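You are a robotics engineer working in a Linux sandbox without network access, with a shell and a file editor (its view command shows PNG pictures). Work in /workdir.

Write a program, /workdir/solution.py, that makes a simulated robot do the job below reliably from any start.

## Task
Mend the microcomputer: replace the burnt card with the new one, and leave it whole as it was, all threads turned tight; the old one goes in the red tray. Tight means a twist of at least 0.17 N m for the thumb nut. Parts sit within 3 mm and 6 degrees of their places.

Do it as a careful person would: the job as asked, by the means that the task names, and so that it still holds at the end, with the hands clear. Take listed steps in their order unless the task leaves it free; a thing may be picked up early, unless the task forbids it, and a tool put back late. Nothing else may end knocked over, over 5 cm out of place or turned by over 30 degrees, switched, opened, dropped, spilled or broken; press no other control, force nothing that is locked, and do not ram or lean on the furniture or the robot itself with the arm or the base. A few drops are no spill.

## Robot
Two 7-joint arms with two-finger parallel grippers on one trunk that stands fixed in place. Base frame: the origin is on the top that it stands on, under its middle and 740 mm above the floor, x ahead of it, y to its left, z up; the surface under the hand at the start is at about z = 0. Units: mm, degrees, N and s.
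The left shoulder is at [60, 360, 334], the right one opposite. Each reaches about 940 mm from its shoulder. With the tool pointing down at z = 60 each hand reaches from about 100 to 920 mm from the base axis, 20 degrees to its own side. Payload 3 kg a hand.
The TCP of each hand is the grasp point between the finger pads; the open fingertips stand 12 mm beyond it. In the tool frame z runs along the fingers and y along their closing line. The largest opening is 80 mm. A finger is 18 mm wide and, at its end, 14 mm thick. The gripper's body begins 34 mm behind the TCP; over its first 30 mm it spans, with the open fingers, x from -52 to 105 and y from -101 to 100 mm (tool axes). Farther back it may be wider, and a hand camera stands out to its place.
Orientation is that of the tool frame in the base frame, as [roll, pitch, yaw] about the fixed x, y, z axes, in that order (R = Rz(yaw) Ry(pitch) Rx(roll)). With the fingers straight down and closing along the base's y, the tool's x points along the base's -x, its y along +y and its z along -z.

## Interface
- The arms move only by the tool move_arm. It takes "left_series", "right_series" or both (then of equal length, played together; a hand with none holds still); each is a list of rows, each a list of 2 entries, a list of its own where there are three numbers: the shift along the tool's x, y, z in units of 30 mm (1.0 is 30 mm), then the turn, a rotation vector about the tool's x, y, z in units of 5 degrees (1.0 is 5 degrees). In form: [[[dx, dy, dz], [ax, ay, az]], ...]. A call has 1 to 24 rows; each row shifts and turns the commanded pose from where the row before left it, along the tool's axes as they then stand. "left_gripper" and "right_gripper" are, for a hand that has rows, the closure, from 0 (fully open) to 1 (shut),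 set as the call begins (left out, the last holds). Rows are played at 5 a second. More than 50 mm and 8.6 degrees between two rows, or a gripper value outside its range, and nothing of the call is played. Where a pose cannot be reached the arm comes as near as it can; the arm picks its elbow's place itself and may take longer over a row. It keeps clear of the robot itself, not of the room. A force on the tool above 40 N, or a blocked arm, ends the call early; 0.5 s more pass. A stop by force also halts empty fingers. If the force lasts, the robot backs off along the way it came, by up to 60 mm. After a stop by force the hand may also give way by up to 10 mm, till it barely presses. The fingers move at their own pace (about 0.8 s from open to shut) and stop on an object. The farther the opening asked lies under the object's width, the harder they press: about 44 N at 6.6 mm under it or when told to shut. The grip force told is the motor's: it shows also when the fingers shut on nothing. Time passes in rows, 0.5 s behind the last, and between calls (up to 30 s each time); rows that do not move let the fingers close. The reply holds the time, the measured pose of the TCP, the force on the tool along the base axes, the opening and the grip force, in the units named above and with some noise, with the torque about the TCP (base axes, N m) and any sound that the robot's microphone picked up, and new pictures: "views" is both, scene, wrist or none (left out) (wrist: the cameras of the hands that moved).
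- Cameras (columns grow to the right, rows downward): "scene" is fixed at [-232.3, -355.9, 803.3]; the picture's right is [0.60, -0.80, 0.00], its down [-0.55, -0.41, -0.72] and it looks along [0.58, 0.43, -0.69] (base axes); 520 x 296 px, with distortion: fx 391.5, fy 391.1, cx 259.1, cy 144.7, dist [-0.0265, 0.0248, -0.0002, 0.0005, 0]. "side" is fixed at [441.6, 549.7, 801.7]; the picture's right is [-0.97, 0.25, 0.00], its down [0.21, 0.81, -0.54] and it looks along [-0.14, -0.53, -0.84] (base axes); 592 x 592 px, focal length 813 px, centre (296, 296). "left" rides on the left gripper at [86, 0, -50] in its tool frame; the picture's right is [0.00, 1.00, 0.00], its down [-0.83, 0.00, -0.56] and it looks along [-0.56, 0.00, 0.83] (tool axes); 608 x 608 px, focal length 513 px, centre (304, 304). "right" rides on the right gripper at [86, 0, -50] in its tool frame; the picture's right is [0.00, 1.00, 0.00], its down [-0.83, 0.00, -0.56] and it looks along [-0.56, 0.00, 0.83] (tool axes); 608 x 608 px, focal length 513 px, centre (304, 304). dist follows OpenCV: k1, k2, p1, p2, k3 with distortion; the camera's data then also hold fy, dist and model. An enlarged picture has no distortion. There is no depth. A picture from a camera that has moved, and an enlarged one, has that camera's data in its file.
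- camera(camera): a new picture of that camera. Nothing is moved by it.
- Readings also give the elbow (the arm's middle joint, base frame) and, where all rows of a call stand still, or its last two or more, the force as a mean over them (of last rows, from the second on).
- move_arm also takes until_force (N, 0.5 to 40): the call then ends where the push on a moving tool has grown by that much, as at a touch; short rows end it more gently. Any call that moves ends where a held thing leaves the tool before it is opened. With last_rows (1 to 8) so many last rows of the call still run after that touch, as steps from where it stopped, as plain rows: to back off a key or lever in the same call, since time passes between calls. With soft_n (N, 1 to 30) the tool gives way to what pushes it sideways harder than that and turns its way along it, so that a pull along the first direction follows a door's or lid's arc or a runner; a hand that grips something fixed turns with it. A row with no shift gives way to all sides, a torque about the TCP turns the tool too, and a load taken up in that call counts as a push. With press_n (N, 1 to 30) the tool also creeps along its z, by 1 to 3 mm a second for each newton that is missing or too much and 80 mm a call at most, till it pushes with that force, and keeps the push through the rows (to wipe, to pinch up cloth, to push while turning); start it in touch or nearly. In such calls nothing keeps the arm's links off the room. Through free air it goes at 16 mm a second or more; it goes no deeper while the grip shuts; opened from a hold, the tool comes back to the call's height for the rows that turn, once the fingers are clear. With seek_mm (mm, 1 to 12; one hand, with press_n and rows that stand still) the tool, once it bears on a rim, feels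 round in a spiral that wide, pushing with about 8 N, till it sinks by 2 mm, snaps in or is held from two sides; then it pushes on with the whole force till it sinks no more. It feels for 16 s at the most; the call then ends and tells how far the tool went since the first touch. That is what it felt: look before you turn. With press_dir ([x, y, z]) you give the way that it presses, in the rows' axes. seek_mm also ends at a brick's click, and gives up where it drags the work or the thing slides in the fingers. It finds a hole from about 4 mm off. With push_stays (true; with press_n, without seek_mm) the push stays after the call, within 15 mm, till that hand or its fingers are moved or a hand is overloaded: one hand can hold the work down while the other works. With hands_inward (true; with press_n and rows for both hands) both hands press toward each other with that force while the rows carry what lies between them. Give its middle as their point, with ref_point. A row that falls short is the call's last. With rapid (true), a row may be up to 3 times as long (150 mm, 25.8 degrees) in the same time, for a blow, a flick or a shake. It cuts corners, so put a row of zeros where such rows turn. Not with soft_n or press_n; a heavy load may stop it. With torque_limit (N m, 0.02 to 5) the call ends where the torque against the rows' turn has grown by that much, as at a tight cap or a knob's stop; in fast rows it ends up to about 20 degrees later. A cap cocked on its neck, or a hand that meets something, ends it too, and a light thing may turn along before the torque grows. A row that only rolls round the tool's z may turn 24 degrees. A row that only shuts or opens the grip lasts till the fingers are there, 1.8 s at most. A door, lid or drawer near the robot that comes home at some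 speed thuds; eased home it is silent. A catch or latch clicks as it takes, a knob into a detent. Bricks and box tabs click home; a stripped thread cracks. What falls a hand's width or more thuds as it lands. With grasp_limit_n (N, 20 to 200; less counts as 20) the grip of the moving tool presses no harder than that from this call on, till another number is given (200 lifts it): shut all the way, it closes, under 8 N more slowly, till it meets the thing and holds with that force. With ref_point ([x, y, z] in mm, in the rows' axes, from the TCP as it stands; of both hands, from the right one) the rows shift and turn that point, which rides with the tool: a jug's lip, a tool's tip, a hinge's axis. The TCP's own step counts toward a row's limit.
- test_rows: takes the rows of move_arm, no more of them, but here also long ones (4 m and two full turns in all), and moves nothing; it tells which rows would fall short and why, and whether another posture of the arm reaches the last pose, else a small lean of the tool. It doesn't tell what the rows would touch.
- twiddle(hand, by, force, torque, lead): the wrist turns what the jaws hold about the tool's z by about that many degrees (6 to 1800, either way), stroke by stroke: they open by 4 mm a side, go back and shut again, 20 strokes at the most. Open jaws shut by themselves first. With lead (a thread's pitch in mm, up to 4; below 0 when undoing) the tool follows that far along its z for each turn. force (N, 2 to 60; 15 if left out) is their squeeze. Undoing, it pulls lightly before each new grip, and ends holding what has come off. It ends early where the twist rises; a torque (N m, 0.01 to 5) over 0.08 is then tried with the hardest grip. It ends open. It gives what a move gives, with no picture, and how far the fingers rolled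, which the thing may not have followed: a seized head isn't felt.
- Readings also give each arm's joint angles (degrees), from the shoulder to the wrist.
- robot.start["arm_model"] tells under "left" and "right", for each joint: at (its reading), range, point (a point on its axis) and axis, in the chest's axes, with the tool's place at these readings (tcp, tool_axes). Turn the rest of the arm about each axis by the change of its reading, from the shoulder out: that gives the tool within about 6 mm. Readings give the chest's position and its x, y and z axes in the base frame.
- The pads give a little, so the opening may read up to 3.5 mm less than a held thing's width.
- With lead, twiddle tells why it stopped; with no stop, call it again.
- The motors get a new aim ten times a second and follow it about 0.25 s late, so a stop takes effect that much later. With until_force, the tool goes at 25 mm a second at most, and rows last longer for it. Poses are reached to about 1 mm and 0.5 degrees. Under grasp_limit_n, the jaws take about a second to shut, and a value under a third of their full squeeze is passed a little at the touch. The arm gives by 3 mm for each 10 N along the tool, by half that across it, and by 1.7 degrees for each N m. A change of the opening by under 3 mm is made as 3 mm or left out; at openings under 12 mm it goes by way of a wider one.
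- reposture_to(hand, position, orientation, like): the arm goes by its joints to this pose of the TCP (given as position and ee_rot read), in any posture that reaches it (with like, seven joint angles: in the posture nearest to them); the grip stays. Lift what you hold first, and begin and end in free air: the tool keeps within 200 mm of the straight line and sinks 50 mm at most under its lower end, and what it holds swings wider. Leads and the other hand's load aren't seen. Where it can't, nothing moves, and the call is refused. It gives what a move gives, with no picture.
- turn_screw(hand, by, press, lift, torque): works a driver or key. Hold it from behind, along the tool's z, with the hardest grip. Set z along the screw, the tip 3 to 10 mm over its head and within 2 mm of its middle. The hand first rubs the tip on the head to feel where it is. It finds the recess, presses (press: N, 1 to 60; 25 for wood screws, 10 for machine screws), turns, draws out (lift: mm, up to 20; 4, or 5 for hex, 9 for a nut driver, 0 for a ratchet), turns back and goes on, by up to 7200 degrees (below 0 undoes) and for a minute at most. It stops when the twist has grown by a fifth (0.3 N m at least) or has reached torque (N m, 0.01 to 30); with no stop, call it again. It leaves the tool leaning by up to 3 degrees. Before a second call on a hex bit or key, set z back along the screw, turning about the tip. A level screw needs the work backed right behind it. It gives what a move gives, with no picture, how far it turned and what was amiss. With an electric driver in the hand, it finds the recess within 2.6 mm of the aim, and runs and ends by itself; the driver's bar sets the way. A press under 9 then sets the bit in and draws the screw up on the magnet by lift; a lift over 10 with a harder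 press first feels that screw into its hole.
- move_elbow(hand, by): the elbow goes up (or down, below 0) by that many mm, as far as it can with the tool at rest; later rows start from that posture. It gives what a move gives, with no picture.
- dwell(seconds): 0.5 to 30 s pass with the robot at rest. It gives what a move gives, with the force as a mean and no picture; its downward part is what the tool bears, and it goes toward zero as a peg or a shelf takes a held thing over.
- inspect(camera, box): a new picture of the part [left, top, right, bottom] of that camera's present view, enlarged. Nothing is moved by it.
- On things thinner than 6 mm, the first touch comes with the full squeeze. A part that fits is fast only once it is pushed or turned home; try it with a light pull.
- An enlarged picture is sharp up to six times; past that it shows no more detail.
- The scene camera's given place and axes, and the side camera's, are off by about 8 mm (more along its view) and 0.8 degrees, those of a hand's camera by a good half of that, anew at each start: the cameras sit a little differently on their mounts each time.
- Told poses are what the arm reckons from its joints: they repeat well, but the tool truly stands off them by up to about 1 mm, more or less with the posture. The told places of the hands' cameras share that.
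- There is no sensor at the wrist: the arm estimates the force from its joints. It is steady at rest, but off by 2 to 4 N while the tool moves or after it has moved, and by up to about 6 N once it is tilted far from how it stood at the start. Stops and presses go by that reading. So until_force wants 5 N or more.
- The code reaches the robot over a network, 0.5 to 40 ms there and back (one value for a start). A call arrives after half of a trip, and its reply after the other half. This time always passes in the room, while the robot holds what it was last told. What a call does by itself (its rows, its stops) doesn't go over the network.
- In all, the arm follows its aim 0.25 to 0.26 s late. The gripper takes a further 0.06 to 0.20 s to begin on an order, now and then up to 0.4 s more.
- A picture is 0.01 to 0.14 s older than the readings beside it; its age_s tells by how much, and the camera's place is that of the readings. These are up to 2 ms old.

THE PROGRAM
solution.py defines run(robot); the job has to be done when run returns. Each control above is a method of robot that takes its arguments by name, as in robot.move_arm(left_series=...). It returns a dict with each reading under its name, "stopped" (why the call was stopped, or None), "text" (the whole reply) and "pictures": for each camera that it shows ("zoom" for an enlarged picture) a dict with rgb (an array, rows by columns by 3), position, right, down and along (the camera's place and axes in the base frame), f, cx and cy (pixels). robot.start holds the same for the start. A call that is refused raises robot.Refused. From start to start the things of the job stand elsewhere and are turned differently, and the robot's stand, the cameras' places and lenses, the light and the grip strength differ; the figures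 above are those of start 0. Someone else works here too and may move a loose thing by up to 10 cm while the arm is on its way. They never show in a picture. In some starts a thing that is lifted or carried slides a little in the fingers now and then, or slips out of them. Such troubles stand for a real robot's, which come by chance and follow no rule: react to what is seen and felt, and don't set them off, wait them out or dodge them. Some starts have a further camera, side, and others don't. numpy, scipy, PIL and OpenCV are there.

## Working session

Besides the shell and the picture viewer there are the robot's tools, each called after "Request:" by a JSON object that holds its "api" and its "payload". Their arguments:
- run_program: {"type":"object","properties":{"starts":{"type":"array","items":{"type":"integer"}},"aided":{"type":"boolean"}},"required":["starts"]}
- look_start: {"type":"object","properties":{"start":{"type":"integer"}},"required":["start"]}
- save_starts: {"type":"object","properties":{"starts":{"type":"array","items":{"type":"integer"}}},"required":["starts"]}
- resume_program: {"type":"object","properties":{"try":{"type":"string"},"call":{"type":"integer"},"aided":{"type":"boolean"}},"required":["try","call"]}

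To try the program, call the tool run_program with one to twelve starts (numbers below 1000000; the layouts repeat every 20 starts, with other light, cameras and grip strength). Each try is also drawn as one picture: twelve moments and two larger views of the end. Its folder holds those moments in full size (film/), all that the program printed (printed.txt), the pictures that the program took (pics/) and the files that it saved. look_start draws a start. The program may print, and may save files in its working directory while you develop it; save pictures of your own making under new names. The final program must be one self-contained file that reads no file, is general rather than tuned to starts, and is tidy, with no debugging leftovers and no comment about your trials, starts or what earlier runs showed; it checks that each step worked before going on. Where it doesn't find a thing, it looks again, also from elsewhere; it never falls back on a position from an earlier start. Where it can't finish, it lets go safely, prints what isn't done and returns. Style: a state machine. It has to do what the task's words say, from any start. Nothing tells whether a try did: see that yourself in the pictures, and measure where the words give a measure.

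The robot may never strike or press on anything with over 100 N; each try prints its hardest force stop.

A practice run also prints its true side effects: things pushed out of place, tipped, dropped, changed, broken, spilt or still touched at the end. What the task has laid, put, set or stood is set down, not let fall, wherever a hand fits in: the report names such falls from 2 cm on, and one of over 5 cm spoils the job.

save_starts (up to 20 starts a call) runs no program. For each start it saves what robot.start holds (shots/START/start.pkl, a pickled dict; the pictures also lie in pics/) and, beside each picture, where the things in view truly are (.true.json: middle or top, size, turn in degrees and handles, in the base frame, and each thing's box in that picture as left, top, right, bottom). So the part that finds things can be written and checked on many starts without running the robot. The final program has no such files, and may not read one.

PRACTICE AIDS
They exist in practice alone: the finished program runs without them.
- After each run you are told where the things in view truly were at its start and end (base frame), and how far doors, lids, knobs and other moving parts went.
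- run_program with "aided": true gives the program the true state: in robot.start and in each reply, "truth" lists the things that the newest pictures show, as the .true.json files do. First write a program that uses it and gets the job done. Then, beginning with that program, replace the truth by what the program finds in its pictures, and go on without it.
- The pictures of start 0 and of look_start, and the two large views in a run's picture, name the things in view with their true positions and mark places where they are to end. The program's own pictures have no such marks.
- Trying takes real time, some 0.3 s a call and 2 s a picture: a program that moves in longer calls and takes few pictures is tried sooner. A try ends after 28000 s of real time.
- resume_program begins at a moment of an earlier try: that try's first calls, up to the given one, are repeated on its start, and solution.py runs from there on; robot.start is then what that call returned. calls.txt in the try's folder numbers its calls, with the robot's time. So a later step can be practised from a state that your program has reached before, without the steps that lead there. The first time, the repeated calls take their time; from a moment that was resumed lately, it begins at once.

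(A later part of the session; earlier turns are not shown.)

```bash
cd /workdir/dev; head -c 28000 job.py
```

```text
STAND, STANDING_TOP = block((-42, 42), (-24, 24), (-32, -32)), 76.0
STAND_PILLARS = [(0, 0, 44, 22, -66), (-36.5, 0, 3.5, 5, -32), (36.5, 0, 3.5, 5, -32)]
PITCH, THREAD = 1.0, 6.3
LOW_TILTS, PIVOT_TILTS = (-25, 50), (-46, 70)


class Job:
    """The state machine and what it knows of the bench."""
    PATIENCE = 12

    def __init__(self, robot):
        self.robot = robot
        self.left, self.right = Arm(robot, 'left'), Arm(robot, 'right')
        self.arm, self.room, self.stand, self.slot, self.presses = self.left, None, None, None, 0
        self.misses, self.doubts, self.looked_from = [], [], []
        self.cage, self.lid, self.tray = Cage('cage'), Lid('lid'), Tray('red tray')
        self.old, self.new = BurntCard('burnt card'), Card('new card')
        self.nuts = right, left = Nut('right nut', -1), Nut('left nut', 1)
        self.old.twin, self.new.twin, right.twin, left.twin = self.new, self.old, left, right
        # A nut is turned by the arm from the other side, whose wrist has room to roll there.
        self.usual = {right: self.left, left: self.right, self.lid: self.left, self.old: self.left, self.new: self.right}
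        self.states = {
            'survey the bench': (self.survey,),
            'undo the right nut': (self.undo, right),
            'put the right nut aside': (self.park, right),
            'undo the left nut': (self.undo, left),
            'put the left nut aside': (self.park, left),
            'put the lid aside': (self.park, self.lid),
            'pull the burnt card': (self.pull,),
            'lay the burnt card in the tray': (self.scrap,),
            'put the new card in its slot': (self.insert,),
            'press the new card home': (self.seat,),
            'put the lid on': (self.close,),
            'set the right nut on its stud': (self.set_nut, right),
            'tighten the right nut': (self.tighten, right),
            'set the left nut on its stud': (self.set_nut, left),
            'tighten the left nut': (self.tighten, left),
            'take the hands away': (self.withdraw,),
        }

    def run(self, state='survey the bench'):
        """Each state checks its own result. It returns a state to go back to, or None to go on; trouble repeats it."""
        names, entries = list(self.states), Counter()
        while state:
            entries[state] += 1
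            if entries[state] > self.PATIENCE:
                return self.give_up(names[names.index(state):])
            action, *things = self.states[state]
            mark(self, state)  #dev
            try:
                state = action(*things) or (names + [None])[names.index(state) + 1]
            except (Trouble, self.robot.Refused) as trouble:
                print(f'{state}: {trouble}')
                note('TROUBLE', state, trouble)  #dev
                self.back_off()
        print('The microcomputer is mended.')

    def trying(self):
        return suppress(Trouble, self.robot.Refused)

    def back_off(self):
        """Gets the hand free after trouble, and the arm into a good posture."""
        arm = self.arm
        with self.trying():
            if not arm.load and 8 < arm.width < 45:
                arm.open(arm.width + 10)
            if arm.z < 170:
                self.lift() if arm.load else arm.feel(raised(arm.T, 45), 12, 5)
        if arm.twisted and self.room:
            with self.trying():
                arm.raise_elbow()
                self.travel(self.over_cage(arm, 280))
            with self.trying():
                if arm.z > 210:
                    arm.swing(self.over_cage(arm, 300))

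    def give_up(self, undone):
        arm = self.arm
        with self.trying():
            if arm.load:
                self.put_down()
        with self.trying():
            if arm.load:
                arm.feel(raised(arm.T, -arm.z), 6, 4)
        with self.trying():
            if arm.load:
                self.release()
        with self.trying():
            self.withdraw()
        print('Not done:', '; '.join(undone))

    # Moving about

    def over_cage(self, arm, z, y=0.0):
        """A tool pose above the cage, with the camera on the arm's own side."""
        return self.cage.last @ hand_pose(0, y, z - LID_TOP, 90 * arm.sense)

    def route(self, stops, step):
        """A path from the hand through some poses, raised over whatever stands under it, with its cost."""
        arm = self.arm
        path = np.vstack([arm.T[None]] + [arm.path(ends, step, 3)[1:] for ends in zip([arm.T] + stops, stops)])
        safe = np.maximum(self.room.safe_heights(path, arm.cloud), 0 if arm.load else 150)
        safe = np.minimum(np.maximum.accumulate(safe), np.maximum.accumulate(safe[::-1])[::-1])
        path[:, 2, 3] = np.maximum(path[:, 2, 3], maximum_filter1d(safe, 7, mode='nearest'))
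        return safe.max() + 4 * np.minimum(arm.strain(path), 40).max() + len(path) / 2, path

    def travel(self, goal, **options):
        """Brings the working hand to a pose: up, across and down. Where room is tight, it turns at a point off the line."""
        arm = self.arm
        step = 25 if arm.load else 35
        routes = [self.route([goal], step)]
        if routes[0][0] > 280:
            points = [point for radius in (70, 140) for point in arc((arm.T + goal)[:3, 3] / 2, radius, count=8).points]
            routes += [self.route([pose(point, arm.T[:3, :3]), pose(point, goal[:3, :3]), goal], step) for point in points]
        note('    routes', np.round([cost for cost, _ in routes])) if len(routes) > 1 else None  #dev
        path = min(routes, key=first)[1]
        arm.rise(path[0, 2, 3], step)
        arm.go_along(path[::3], step, **options)
        arm.raise_elbow()
        if arm.z > goal[2, 3] + 2:
            arm.descend(goal) if arm.load else arm.go(goal, 20)

    def other(self, arm):
        return self.right if arm is self.left else self.left

    def use(self, arm):
        """Makes this the working arm."""
        if arm is not self.arm:
            self.withdraw()
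            self.arm = arm
            arm.swing(arm.round_shoulder(0, 380))
            arm.swing(self.over_cage(arm, 360))
        if arm.mount is None:
            self.calibrate()
        return arm

    def withdraw(self):
        if self.room:
            self.travel(self.over_cage(self.arm, 360))
        self.arm.stand_by()

    # Looking

    def found(self, thing, T):
        """Notes where a thing is, and with it whatever it stands in or carries."""
        thing.T = thing.last = upright(*T[:3, 3], yaw_of(T)) if tilt_of(T) < thing.level else T
        self.room.place(thing.name, carry(T, thing.cloud))
        compare(thing)  #dev
        if thing is self.new and tilt_of(T) < 10 and abs(T[2, 3] - STANDING_TOP) < 8:
            self.stand = upright(*T[:2, 3], STANDING_TOP, yaw_of(T))
            self.room.place('stand', carry(self.stand, STAND))
        if thing is self.cage and self.cage.closed:
            self.found(self.lid, T)
            for nut in self.nuts:
                if nut.height is not None:
                    self.on_stud(nut, nut.height)

    def stud(self, nut, height):
        """The pose of a nut on its stud, this high above its seat."""
        return self.cage.T @ pose((0, nut.side * STUD_Y, nut.LENGTH + height))

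    def on_stud(self, nut, height):
        nut.height = height
        self.found(nut, self.stud(nut, height))

    def spot_cage(self, views):
        """Finds the closed cage roughly, in pictures by a camera that is not calibrated yet."""
        guesses = [guess for view in views for guess in self.lid.guesses([view], None, SEEMING_HEIGHTS)]
        if not guesses:
            raise Trouble('the microcomputer cannot be found')
        T = max(guesses, key=first)[1]
        self.cage.last = upright(*T[:2, 3], LID_TOP, yaw_of(T))

    def calibrate(self):
        """Finds where the working hand's camera truly sits, from three views of the closed lid."""
        arm, views = self.arm, []
        arm.go(self.over_cage(arm, 300))
        self.spot_cage([arm.look()])
        arm.go(self.over_cage(arm, 220))
        middle = arm.heading(arm.T)
        for yaw in (middle - 90 * arm.sense, middle + 90 * arm.sense, middle):
            arm.roll_to(yaw)
            views.append(arm.look())
        result = calibrate(views, self.cage.last)
        if result is None:
            raise Trouble('the lid is not seen clearly')
        arm.mount, self.cage.T = result
        self.cage.last = self.cage.T
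        note('    mount', show(arm.mount))  #dev

    def confirm(self, thing):
        """Checks that a thing is still where it was, and measures it anew. Returns the picture.

        A thing that was doubted in a place and then found there again is merely hidden from here.
        """
        view, before = self.arm.look(), thing.T
        merit, T = thing.measure(view)
        if merit < 0.5:
            if any(distance(before, doubt) < 3 for doubt in self.doubts):
                return view
            self.doubts.append(before)
            thing.lose()
            raise Trouble(f'the {thing.name} is not where it was')
        self.found(thing, T)
        if distance(T, before) > 10:
            raise Trouble(f'the {thing.name} has moved')
        return view

    def see_cage(self, arm, z, y=0.0):
        """Measures the cage, which stands loose, with the arm that is to work on it."""
        self.locate(self.cage)
        self.travel(self.over_cage(self.use(arm), z, y))
        return self.confirm(self.cage)

    def regard(self):
        """Measures how the load lies in the fingers."""
        arm, thing = self.arm, self.arm.load
        share, hold = thing.fit_in_hand(arm.look(at_load=True), arm.T, arm.hold)
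        if share > 0.5:
            arm.hold = hold
        note('    hold', show(arm.hold), 'lean %.1f share %.2f' % (lean_of(arm.hold), share)); compare(thing, arm.T @ arm.hold)  #dev

    def views_of(self, place, height):
        """Pictures of a place from two sides, by an arm that can take them; none if neither can."""
        wanted = np.array([upright(*place, yaw) @ pose(R=turn('y', tilt)) @ hand_pose(64 - 0.45 * height, 0, height)
                           for yaw in range(0, 360, 20) for tilt in (0, -15, 20, 40)])
        for arm in [self.arm] if self.arm.load else [self.arm, self.other(self.arm)]:
            tools = wanted.copy()
            tools[:, 2, 3] = np.maximum(tools[:, 2, 3], self.room.safe_heights(tools, arm.cloud))
            eyes = carry_each(tools, EYE[None])[:, 0]
            sights = (eyes - place) / np.linalg.norm(eyes - place, axis=1)[:, None]
            hidden = self.room.gap(np.linspace(place, eyes, 16, axis=1)[:, 2:], 4) < 0
            costs = (arm.strain(tools) + (tools - wanted)[:, 2, 3] / 8 + 12 * hidden + 5 * np.arccos(-tools[:, 2, 2].clip(-1, 1))
                     + np.abs(arm.heading(tools) - arm.heading(arm.T)) / 90
                     + 2 * sum(np.linalg.norm(eyes - eye, axis=1) < 40 for eye in self.looked_from))
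            chosen = []
            for k in np.argsort(costs)[:np.sum(costs < 22)]:
                if np.all(sights[chosen] @ sights[k] < 0.9) and arm.reaches(tools[k]):
                    chosen.append(k)
                if len(chosen) == 2:
                    self.use(arm)
                    self.looked_from += list(eyes[chosen])
                    return [self.travel(T, opening=None if arm.load else 80) or arm.look() for T in tools[chosen]]
        return []

    def places_to_examine(self, thing):
        """Under its last place; then wherever something like it shows, over wider and wider rings about that."""
        near, tried = thing.middle, []
        yield np.r_[near[:2], min(near[2], self.room.height(near[None], 12) + 15)]
        for radius, count in ((0, 1), (170, 6), (340, 10)):
            places = arc(near * (1, 1, 0), radius, count=count).points
            for place in places[self.room.height(places[:, None], 0) < Room.WALL]:
                for score, T in thing.candidates(self.views_of(place, 290))[:4]:
                    spot = carry(T, thing.centre)
                    if np.linalg.norm(spot - place) < 220 and all(np.linalg.norm(spot - other) > 25 for other in tried):
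                        tried.append(spot)
                        yield spot

    def locate(self, thing):
        """Seeks a thing that is lost. A nut may turn out to have fallen on its stud."""
        if thing.T is not None or thing is self.arm.load:
            return
        self.looked_from, best = [], (0, None)
        for count, place in enumerate(self.places_to_examine(thing)):
            best = max(best, thing.identify(self.views_of(place, 150), place), key=first)
            note('    examine', thing.name, place, round(best[0], 2), show(best[1]))  #dev
            if best[0] > max(1.13 - 0.03 * count, 1):
                break
        if best[0] < 0.95:
            raise Trouble(f'the {thing.name} cannot be found')
        self.found(thing, best[1])
        if thing in self.nuts and thing.bottom > LID_TOP - 5 and tilt_of(thing.T) < 20:
            self.see_cage(self.arm, 200)
            offset = carry(inv(self.stud(thing, 0)), thing.T[:3, 3])
            if np.hypot(*offset[:2]) < 4 and offset[2] < THREAD + 3:
                self.on_stud(thing, offset[2])

    # Taking and putting

    def able(self, thing, arm, hold):
        """True if this arm can bring a thing to its place, holding it this way round."""
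        if thing in (self.lid, self.new):
            goal = self.cage.last if thing is self.lid else self.cage.slot(self.slot)
            yaw = arm.heading(goal @ inv(hold))
            return np.isfinite(arm.strain(hand_pose(*goal[:3, 3], yaw)))
        return arm is self.usual[thing]

    def hindrance(self, thing, arm, hold):
        """0 for a hold in which a thing can go to its place; else a cost for the changes of grip it needs."""
        lean, across = lean_of(hold), abs(hold[1, 2])
        beyond = max(thing.leans[0] - lean, lean - thing.leans[1], 0)
        return 30 * (not self.able(thing, arm, hold)) + (30 + beyond / 3) * (beyond > 0) + 90 * across * (across > 0.3)

    def plan_grip(self, thing):
        """The arm and tool pose of the best way to take a thing."""
        tools = np.array(thing.grips(thing.T))
        self.room.remove(thing.name)
        crowding = np.maximum(*(self.room.crowding(drawn_back(tools, back), thing.opening) for back in (0, 25)))
        self.room.place(thing.name, carry(thing.T, thing.cloud))
        options, costs = [], crowding + sum(3 * rubbing(inv(T) @ tools, thing.opening, pillars) for T, pillars in
                                            ((self.cage.last, self.cage.pillars), (self.stand, STAND_PILLARS)) if T is not None)
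        for cost, T in zip(costs[crowding < 100], tools[crowding < 100]):
            hold = inv(T) @ thing.T
            aside = carry(inv(hold), (0, 0, thing.depth))[1]
            cost += 0.15 * abs(lean_of(hold)) + 30 * abs(hold[1, 2]) + 2 * abs(aside)
            cost += 12 * sum(distance(T, miss) < 15 and angle_between(T, miss) < 12 for miss in self.misses)
            options += [(cost + arm.strain(T) + 8 * (arm is not self.usual[thing]) + self.hindrance(thing, arm, hold), arm, T)
                        for arm in (self.left, self.right)]
        for cost, arm, T in sorted(options, key=first):
            if arm.reaches(T) and arm.reaches(drawn_back(T, 45)):
                note('    grip', arm.hand, round(cost, 1), show(T))  #dev
                return arm, T
        raise Trouble(f'there is no way to take the {thing.name}')

    def take(self, thing):
        self.locate(thing)
        arm, grip = self.plan_grip(thing)
        self.use(arm)
        self.travel(drawn_back(grip, 45), opening=thing.opening)
        before = thing.middle
        self.confirm(thing)
        grip = pose(thing.middle - before) @ grip
        self.grasp(thing, min(thing.grips(thing.T), key=lambda T: angle_between(T, grip) + distance(T, grip)))
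        self.lift()

    def grasp(self, thing, grip):
        arm = self.arm
        arm.go(drawn_back(grip, 35), 10)
        touched = arm.feel(drawn_back(grip, 6), 9, 5) or arm.feel(grip, 6, 1.5)
        missed = distance(arm.T, grip) > 3.5
        if touched:
            arm.go(drawn_back(arm.T, 2))
        if missed or not arm.shut(thing):
            thing.lose()
            self.misses.append(grip)
            raise Trouble(f'the fingers missed the {thing.name}')
        self.hold(thing)

    def hold(self, thing):
        self.arm.load, self.arm.hold = thing, thing.squared(inv(self.arm.T) @ thing.T)
        self.room.remove(thing.name)
        if thing is self.lid:
            self.cage.closed = False

    def lift(self):
        """Lifts the load clear of its seat. A card that stands askew is first set straight, so that it does not bind."""
        arm, thing = self.arm, self.arm.load
        T = arm.T @ arm.hold
        if isinstance(thing, Card) and 3 < tilt_of(T) < 25:
            straight = upright(*carry(T, (0, 0, -55)), yaw_of(T)) @ pose((0, 0, 55))
            arm.feel(straight @ inv(arm.hold), 10)
        start = arm.T
        if arm.feel(raised(start, thing.lift), thing.pull, 2.5) or arm.force[2] < -11:
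            if arm.feel(raised(start, -3), min(thing.pull, 12), 2):
                self.release(steady=False)
            raise Trouble(f'the {thing.name} is caught')
        if isinstance(thing, Card):
            self.regard()

    def lower(self, goal):
        """Lowers the load till it touches; that has to be at about the goal's height."""
        arm = self.arm
        if arm.feel(raised(goal, 10), 9, 5):
            raise Trouble(f'something was in the way of the {arm.load.name}')
        arm.feel(raised(goal, -8), 5, 1.2)

    def release(self, steady=True):
        """Lets the load go and draws the hand back. Unless it stands steady, it has to be sought afterwards."""
        arm, thing = self.arm, self.arm.load
        self.found(thing, arm.T @ arm.hold)
        if not steady:
            thing.lose()
        arm.open(thing.opening)
        arm.go(drawn_back(arm.T, 45), 15)

    def resting(self, tilt):
        """The tool pose over the origin, at this tilt, in which the hand or its load just touches the bench."""
        tool = hand_pose(0, 0, 0, 0, tilt)
        return raised(tool, -carry(tool, self.arm.cloud)[:, 2].min())

    def touch_bench(self, tool, *next_uses):
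        """Sets the load on a free spot that also suits the first of the next uses (arm, tool pose) that it can."""
        arm, thing = self.arm, self.arm.load
        footprint = carry(tool @ arm.hold, thing.cloud)
        spots = (self.room.free_spot([(arm, raised(tool, 4)), use], footprint, thing.opening) for use in next_uses)
        spot = next((spot for spot in spots if spot is not None), None)
        note('    spot', show(spot))  #dev
        if spot is None:
            raise Trouble(f'there is no room for the {thing.name}')
        self.room.place('doubtful spot', carry(spot, footprint) * (1, 1, 0))
        self.travel(raised(spot @ tool, 30))
        self.lower(spot @ tool)
        self.room.remove('doubtful spot')

    def put_down(self):
        """Puts the load on the bench, as nearly at rest as the hand allows, where it can be taken in a better grip."""
        arm, thing, lean = self.arm, self.arm.load, lean_of(self.arm.hold)
        wanted = min((wrap(lean + rest) for rest in thing.rests), key=lambda tilt: abs(tilt - 15))
        tilt = np.clip(wanted, *LOW_TILTS)
        again = hand_pose(0, 0, 18, 0, np.clip(wrap(tilt - lean), *LOW_TILTS))
        taker = arm if self.able(thing, arm, arm.hold) else self.other(arm)
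        self.touch_bench(self.resting(tilt), (taker, again), (arm, again), (arm, raised(self.resting(tilt), 4)))
        self.release(steady=abs(wanted - tilt) < 5 and tilt_of(arm.T @ arm.hold) < 15)
        if thing.T is not None:
            self.confirm(thing)

    def pivot(self):
        """Stands the card on the bench and, gripping it lightly, swings the hand about its tab till it is in line."""
        arm, card, lean = self.arm, self.arm.load, lean_of(self.arm.hold)
        hinge = carry(arm.hold, (0, 0, -5))
        swung = pose(hinge) @ pose(R=turn('y', -lean)) @ pose(-hinge)
        self.touch_bench(self.resting(lean), (arm, self.resting(lean) @ swung))
        count = int(np.ceil(abs(lean) / 12))
        for _ in range(count):
            arm.play([STILL] + [[[0, 0, 0], [0, -lean / count / 20, 0]]] * 4, 0, grasp_limit_n=20,
                     ref_point=hinge.tolist(), press_n=8, press_dir=(-arm.T[2, :3]).tolist())
        arm.hold = inv(swung) @ arm.hold
        arm.shut(card)
        arm.go(raised(arm.T, 20), 5)
        self.regard()

    def fetch(self, thing):
        """Gets a thing into a hand that can bring it to its place; if need be, by way of the bench."""
        for _ in range(6):
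            if self.arm.load is not thing:
                self.take(thing)
            arm = self.arm
            if not self.hindrance(thing, arm, arm.hold):
                return arm
            if thing is self.new and self.able(thing, arm, arm.hold) and PIVOT_TILTS[0] < lean_of(arm.hold) < PIVOT_TILTS[1]:
                self.pivot()
            else:
                self.put_down()
        raise Trouble(f'the {thing.name} cannot be got into a good grip')

    def aim(self, thing):
        """Measures the load once more, over its place."""
        self.regard()
        if self.hindrance(thing, self.arm, self.arm.hold):
            raise Trouble(f'the {thing.name} has turned in the fingers')

    # The states

    def survey(self):
        arm, views = self.left, []
        for either in (self.left, self.right):
            either.rise(400)
        self.right.stand_by()
        for x, y in ((410, 450), (320, 140), (300, -110)):
            arm.swing(hand_pose(x, y, 430, 0, 34))
            views.append(arm.look())
        self.spot_cage(views)
        arm.swing(self.over_cage(arm, 360))
        self.calibrate()
        for view in views:
            view.T = view.told @ arm.mount
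        self.room = Room(views, [self.left.shoulder, self.right.shoulder])
        self.found(self.cage, self.cage.T)
        for thing, z in ((self.tray, 0), (self.new, STANDING_TOP)):
            guesses = [(score - tilt_of(T) / 300 - distance(T, self.cage.T) / 1500, T) for k in range(3)
                       for score, T in thing.guesses(views[k:] + views[:k], None, [z + thing.centre[2]])]
            score, T = max(guesses, key=first, default=(0, None))
            note('    survey', thing.name, round(score, 2), show(T))  #dev
            if score > 0.3:
                self.found(thing, upright(*carry(T, thing.centre)[:2], z, yaw_of(T)))
            thing.lose(thing.T if score > 0.3 else self.cage.T)

    def grip_on_stud(self, nut, yaw):
        """Takes a fresh grip on a nut that sits on its stud, at this yaw of the wrist."""
        arm = self.arm
        arm.roll_to(yaw, opening=nut.opening - 3)
        grip = nut.grip(nut.T, hand_pose(0, 0, 0, yaw)[:3, :3])
        if arm.z > grip[2, 3] + 10:
            arm.go(raised(grip, 20), 10)
            touched = arm.feel(grip, 8, 4)
        else:
            touched = arm.go(grip)
        if touched or not arm.shut(nut):
            nut.lose()
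            raise Trouble(f'the fingers missed the {nut.name}')

    def undo(self, nut):
        if nut.height is None:
            return
        arm = self.usual[nut]
        self.see_cage(arm, 165, nut.side * STUD_Y)
        low, high = arm.roll_range(nut.middle)
        for _ in range(14):
            self.grip_on_stud(nut, low)
            if arm.roll_to(high):
                raise Trouble(f'the {nut.name} does not turn')
            self.on_stud(nut, min(nut.height + PITCH * (high - low) / 360, THREAD))
            before = arm.z
            if nut.height > THREAD / 2 and not arm.feel(raised(arm.T, 6), 5, 1):
                nut.T, nut.height = raised(nut.T, arm.z - before), None
                self.hold(nut)
                return self.lift()
            arm.open(nut.opening - 3)
        raise Trouble(f'the {nut.name} does not come off')

    def park(self, thing):
        """Puts a thing down, upright and with room about it. One that has fallen like that may stay."""
        if self.arm.load is not thing:
            self.locate(thing)
            if thing in self.nuts and thing.height is not None:
                return f'undo the {thing.name}'
            self.room.remove(thing.name)
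            clear = self.room.height(carry(thing.T, thing.cloud), 8) < 1
            arm, grip = self.plan_grip(thing)
            if clear and tilt_of(thing.T) < thing.level and not self.hindrance(thing, arm, inv(grip) @ thing.T):
                return None
            self.take(thing)
        self.put_down()
        return f'put the {thing.name} aside'

    def plan_lay(self, arm, hold):
        """The cost and tool pose for holding the burnt card as flat as the room allows, its low edge in the tray."""
        tools = np.array([self.tray.T @ hand_pose(0, 0, 0, yaw, tilt) for tilt in range(-25, 56, 5) for yaw in range(0, 360, 10)])
        cards, costs = tools @ hold, []
        for tool, card in zip(tools, cards):
            down = -card[:2, 2] / (np.linalg.norm(card[:2, 2]) + 1e-6)
            tool[:2, 3] += self.tray.T[:2, 3] - carry(card, (0, 0, -70))[:2] + 35 * down
            tool[2, 3] += Tray.FLOOR - carry(tool @ hold, self.old.cloud)[:, 2].min()
            steep = abs(90 - tilt_of(card))
            costs.append(max(steep, 30) + 100 * (steep > 68) + 0.2 * abs(wrap(yaw_of(tool) - yaw_of(self.tray.T), 90)))
        costs = costs + arm.strain(tools) + self.room.crowding(tools, self.old.opening)
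        return next(((costs[k], tools[k]) for k in np.argsort(costs) if costs[k] < 130 and arm.reaches(tools[k])), (np.inf, None))

    def pull(self):
        card = self.old
        if self.slot is not None and (card.T is None or self.arm.load):
            return
        self.use(self.left)
        self.locate(self.tray)
        view = self.see_cage(self.left, 165)
        yellow = painted([view], np.array([self.cage.slot(y) for y in Cage.SLOTS]), Card.paint[:1])
        note('    slots', yellow)  #dev
        if yellow.max() < 0.15:
            raise Trouble('none of the cards is like the new one')
        self.slot = Cage.SLOTS[yellow.argmax()]
        self.found(card, self.cage.slot(self.slot))
        grips = [self.slot_grip(card, self.left, tilt) for tilt in (0, -15, 25)]
        costs = [self.plan_lay(self.left, inv(grip) @ card.T)[0] for grip in grips]
        note('    lays', np.array(costs))  #dev
        self.grasp_in_slot(card, grips[np.argmin(np.add(costs, (0, 12, 12)))])
        self.cage.filled = [y for y in Cage.SLOTS if y != self.slot]
        self.lift()

    def slot_grip(self, card, arm, tilt):
        like = card.T @ hand_pose(0, 0, 0, 90 * arm.sense, tilt)
        return min(card.grips(card.T), key=lambda T: angle_between(T, like))

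    def grasp_in_slot(self, card, grip):
        self.arm.go(drawn_back(grip, 45), opening=card.opening)
        self.grasp(card, grip)

    def scrap(self):
        card, tray = self.old, self.tray
        self.locate(tray)
        if self.arm.load is not card:
            self.locate(card)
            offset = carry(inv(tray.T) @ card.T, (0, 0, -35))
            if np.abs(offset[:2]).max() < 30 and offset[2] < 22:
                return None
            self.take(card)
        goal = self.plan_lay(self.arm, self.arm.hold)[1]
        note('    lay', show(goal))  #dev
        if goal is None:
            self.put_down()
            raise Trouble('the tray cannot be reached in this grip')
        self.travel(raised(goal, 45))
        before = tray.T
        self.confirm(tray)
        self.lower(pose(tray.T[:3, 3] - before[:3, 3]) @ goal)
        self.release(steady=False)
        return 'lay the burnt card in t
```

```bash
cd /workdir/dev; tail -c +28001 job.py
```

```text
he tray'

    def in_slot(self, T):
        """True if a card at this pose stands in the slot's guides."""
        offset = inv(self.cage.slot(self.slot)) @ T
        return np.all(np.abs(offset[:3, 3]) < (3, 5, 6)) and angle_between(offset, pose()) < 6

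    def insert(self):
        card = self.new
        if not self.arm.load:
            self.use(self.right)
            self.locate(card)
        self.locate(self.cage)
        if not self.arm.load and self.in_slot(card.T):
            return
        arm = self.fetch(card)
        self.travel(raised(self.cage.slot(self.slot), 90) @ inv(arm.hold))
        self.confirm(self.cage)
        arm.descend(raised(self.cage.slot(self.slot), 50) @ inv(arm.hold))
        self.aim(card)
        self.confirm(self.cage)
        goal = self.cage.slot(self.slot) @ inv(arm.hold)
        arm.settle(raised(goal, 42))
        arm.feel(raised(goal, -3), 8, 2)
        if arm.z > goal[2, 3] + 5:
            raise Trouble('the new card does not go into its slot')

    def seat(self):
        """The card is home when it has snapped in, or stands as low as the others after being pressed twice."""
        card = self.new
        self.locate(self.cage)
        self.locate(card)
        if not self.in_slot(self.arm.T @ self.arm.hold if self.arm.load else card.T):
            return 'put the new card in its slot'
        if not self.arm.load:
            self.see_cage(self.right, 165)
            self.found(card, self.cage.slot(self.slot))
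            self.grasp_in_slot(card, self.slot_grip(card, self.right, 0))
        arm = self.arm
        arm.play([STILL] * 10, press_n=28, press_dir=(-arm.T[2, :3]).tolist())
        snapped, self.presses = 'snap' in arm.reply['text'], self.presses + 1
        arm.play(arm.rows([arm.T, raised(arm.T, 9)], 3))
        self.release()
        view = self.see_cage(arm, 165)
        T, share = fit([view], Model(card.solids[:1]), self.cage.slot(self.slot), (2, 0.3, 3, 0, 2, 0), (12, 6, 3, 2))
        note('    seated', snapped, show(inv(self.cage.slot(self.slot)) @ T), share); compare(card, T)  #dev
        if not snapped and (self.presses < 2 or T[2, 3] > self.cage.slot(self.slot)[2, 3] + 1.5):
            raise Trouble('the new card has not snapped in')
        self.cage.filled = Cage.SLOTS

    def lid_is_on(self):
        return distance(self.lid.T, self.cage.last) < 3.5 and angle_between(self.lid.T, self.cage.last) < 2

    def close(self):
        lid = self.lid
        if self.arm.load is not lid:
            self.locate(lid)
            if self.lid_is_on():
                self.cage.closed = True
                return self.found(self.cage, upright(*lid.T[:2, 3], LID_TOP, yaw_of(lid.T)))
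            if lid.bottom < LID_TOP / 2:
                self.see_cage(self.plan_grip(lid)[0], 165)
        arm = self.fetch(lid)
        self.travel(raised(self.cage.last, 30) @ inv(arm.hold))
        self.aim(lid)
        goal = self.cage.last @ inv(arm.hold)
        arm.settle(raised(goal, 16))
        if not arm.ease_on(raised(goal, -6), 7, 1.5, within=8):
            self.put_down()
            raise Trouble('the lid does not go over the studs')
        self.release()
        self.confirm(lid)
        return 'put the lid on'

    def nut_over_stud(self, nut, height):
        """The tool pose that holds a nut upright, with its foot over the stud, this high above its seat."""
        arm = self.arm
        tool = self.over_cage(arm, 0) @ pose(R=turn('y', lean_of(arm.hold)))
        foot = (0, 0, -nut.LENGTH)
        return pose(carry(self.stud(nut, height), foot) - carry(tool @ arm.hold, foot)) @ tool

    def set_nut(self, nut):
        self.locate(self.cage)
        self.locate(nut)
        if nut.height is not None:
            return
        arm = self.fetch(nut)
        self.travel(self.nut_over_stud(nut, 30))
        self.confirm(self.cage)
        self.aim(nut)
        seat = self.nut_over_stud(nut, 0)
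        arm.settle(raised(seat, 14))
        if not arm.ease_on(raised(seat, 2), 5, 1, within=THREAD):
            raise Trouble(f'the {nut.name} does not go over its stud')
        self.release()
        self.on_stud(nut, THREAD)

    def gauge(self, nut):
        """Measures how far a nut on its stud stands above its seat."""
        T, share = fit([self.arm.look()], nut.model_at(nut.T), nut.T, (0.7, 0.7, 2, 0, 0, 0), (12, 6, 3, 2))
        note('    height', show(T), round(share, 2)); compare(nut, T)  #dev
        if share > 0.5:
            self.on_stud(nut, nut.height + T[2, 3] - nut.T[2, 3])

    def tighten(self, nut):
        """Runs the nut down in long strokes, pressing till the thread has caught, and then pulls it tight."""
        again = f'set the {nut.name} on its stud'
        if nut.height is None:
            return again
        arm = self.usual[nut]
        self.see_cage(arm, 165, nut.side * STUD_Y)
        low, high = arm.roll_range(nut.middle)
        stalls = 0
        for _ in range(20):
            self.grip_on_stud(nut, high)
            press = {'press_n': 5} if nut.height > THREAD - 1.2 else {}
            stopped = arm.roll_to(low, torque_limit=0.3, **press)
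            self.on_stud(nut, nut.height - PITCH * (high - arm.heading(arm.T)) / 360)
            arm.open(nut.opening - 3)
            self.gauge(nut)
            stalls = stalls + 1 if stopped or nut.height > THREAD - 1.2 else 0
            if stalls > 4 or (stopped and nut.height < 1.5):
                break
        if nut.height > 1.5:
            self.undo(nut)
            return again
        self.grip_on_stud(nut, (low + high) / 2)
        for _ in range(2):
            arm.read(self.robot.twiddle(hand=arm.hand, by=720, force=15, torque=0.3, lead=PITCH))
            if 'rose to the torque' not in arm.reply['text']:
                raise Trouble(f'the {nut.name} is not tight yet')
        self.see_cage(arm, 165, nut.side * STUD_Y)
        return None


def run(robot):
    robot = Counted(robot)  #dev
    return develop(robot, Job)  #dev
    Job(robot).run()
```

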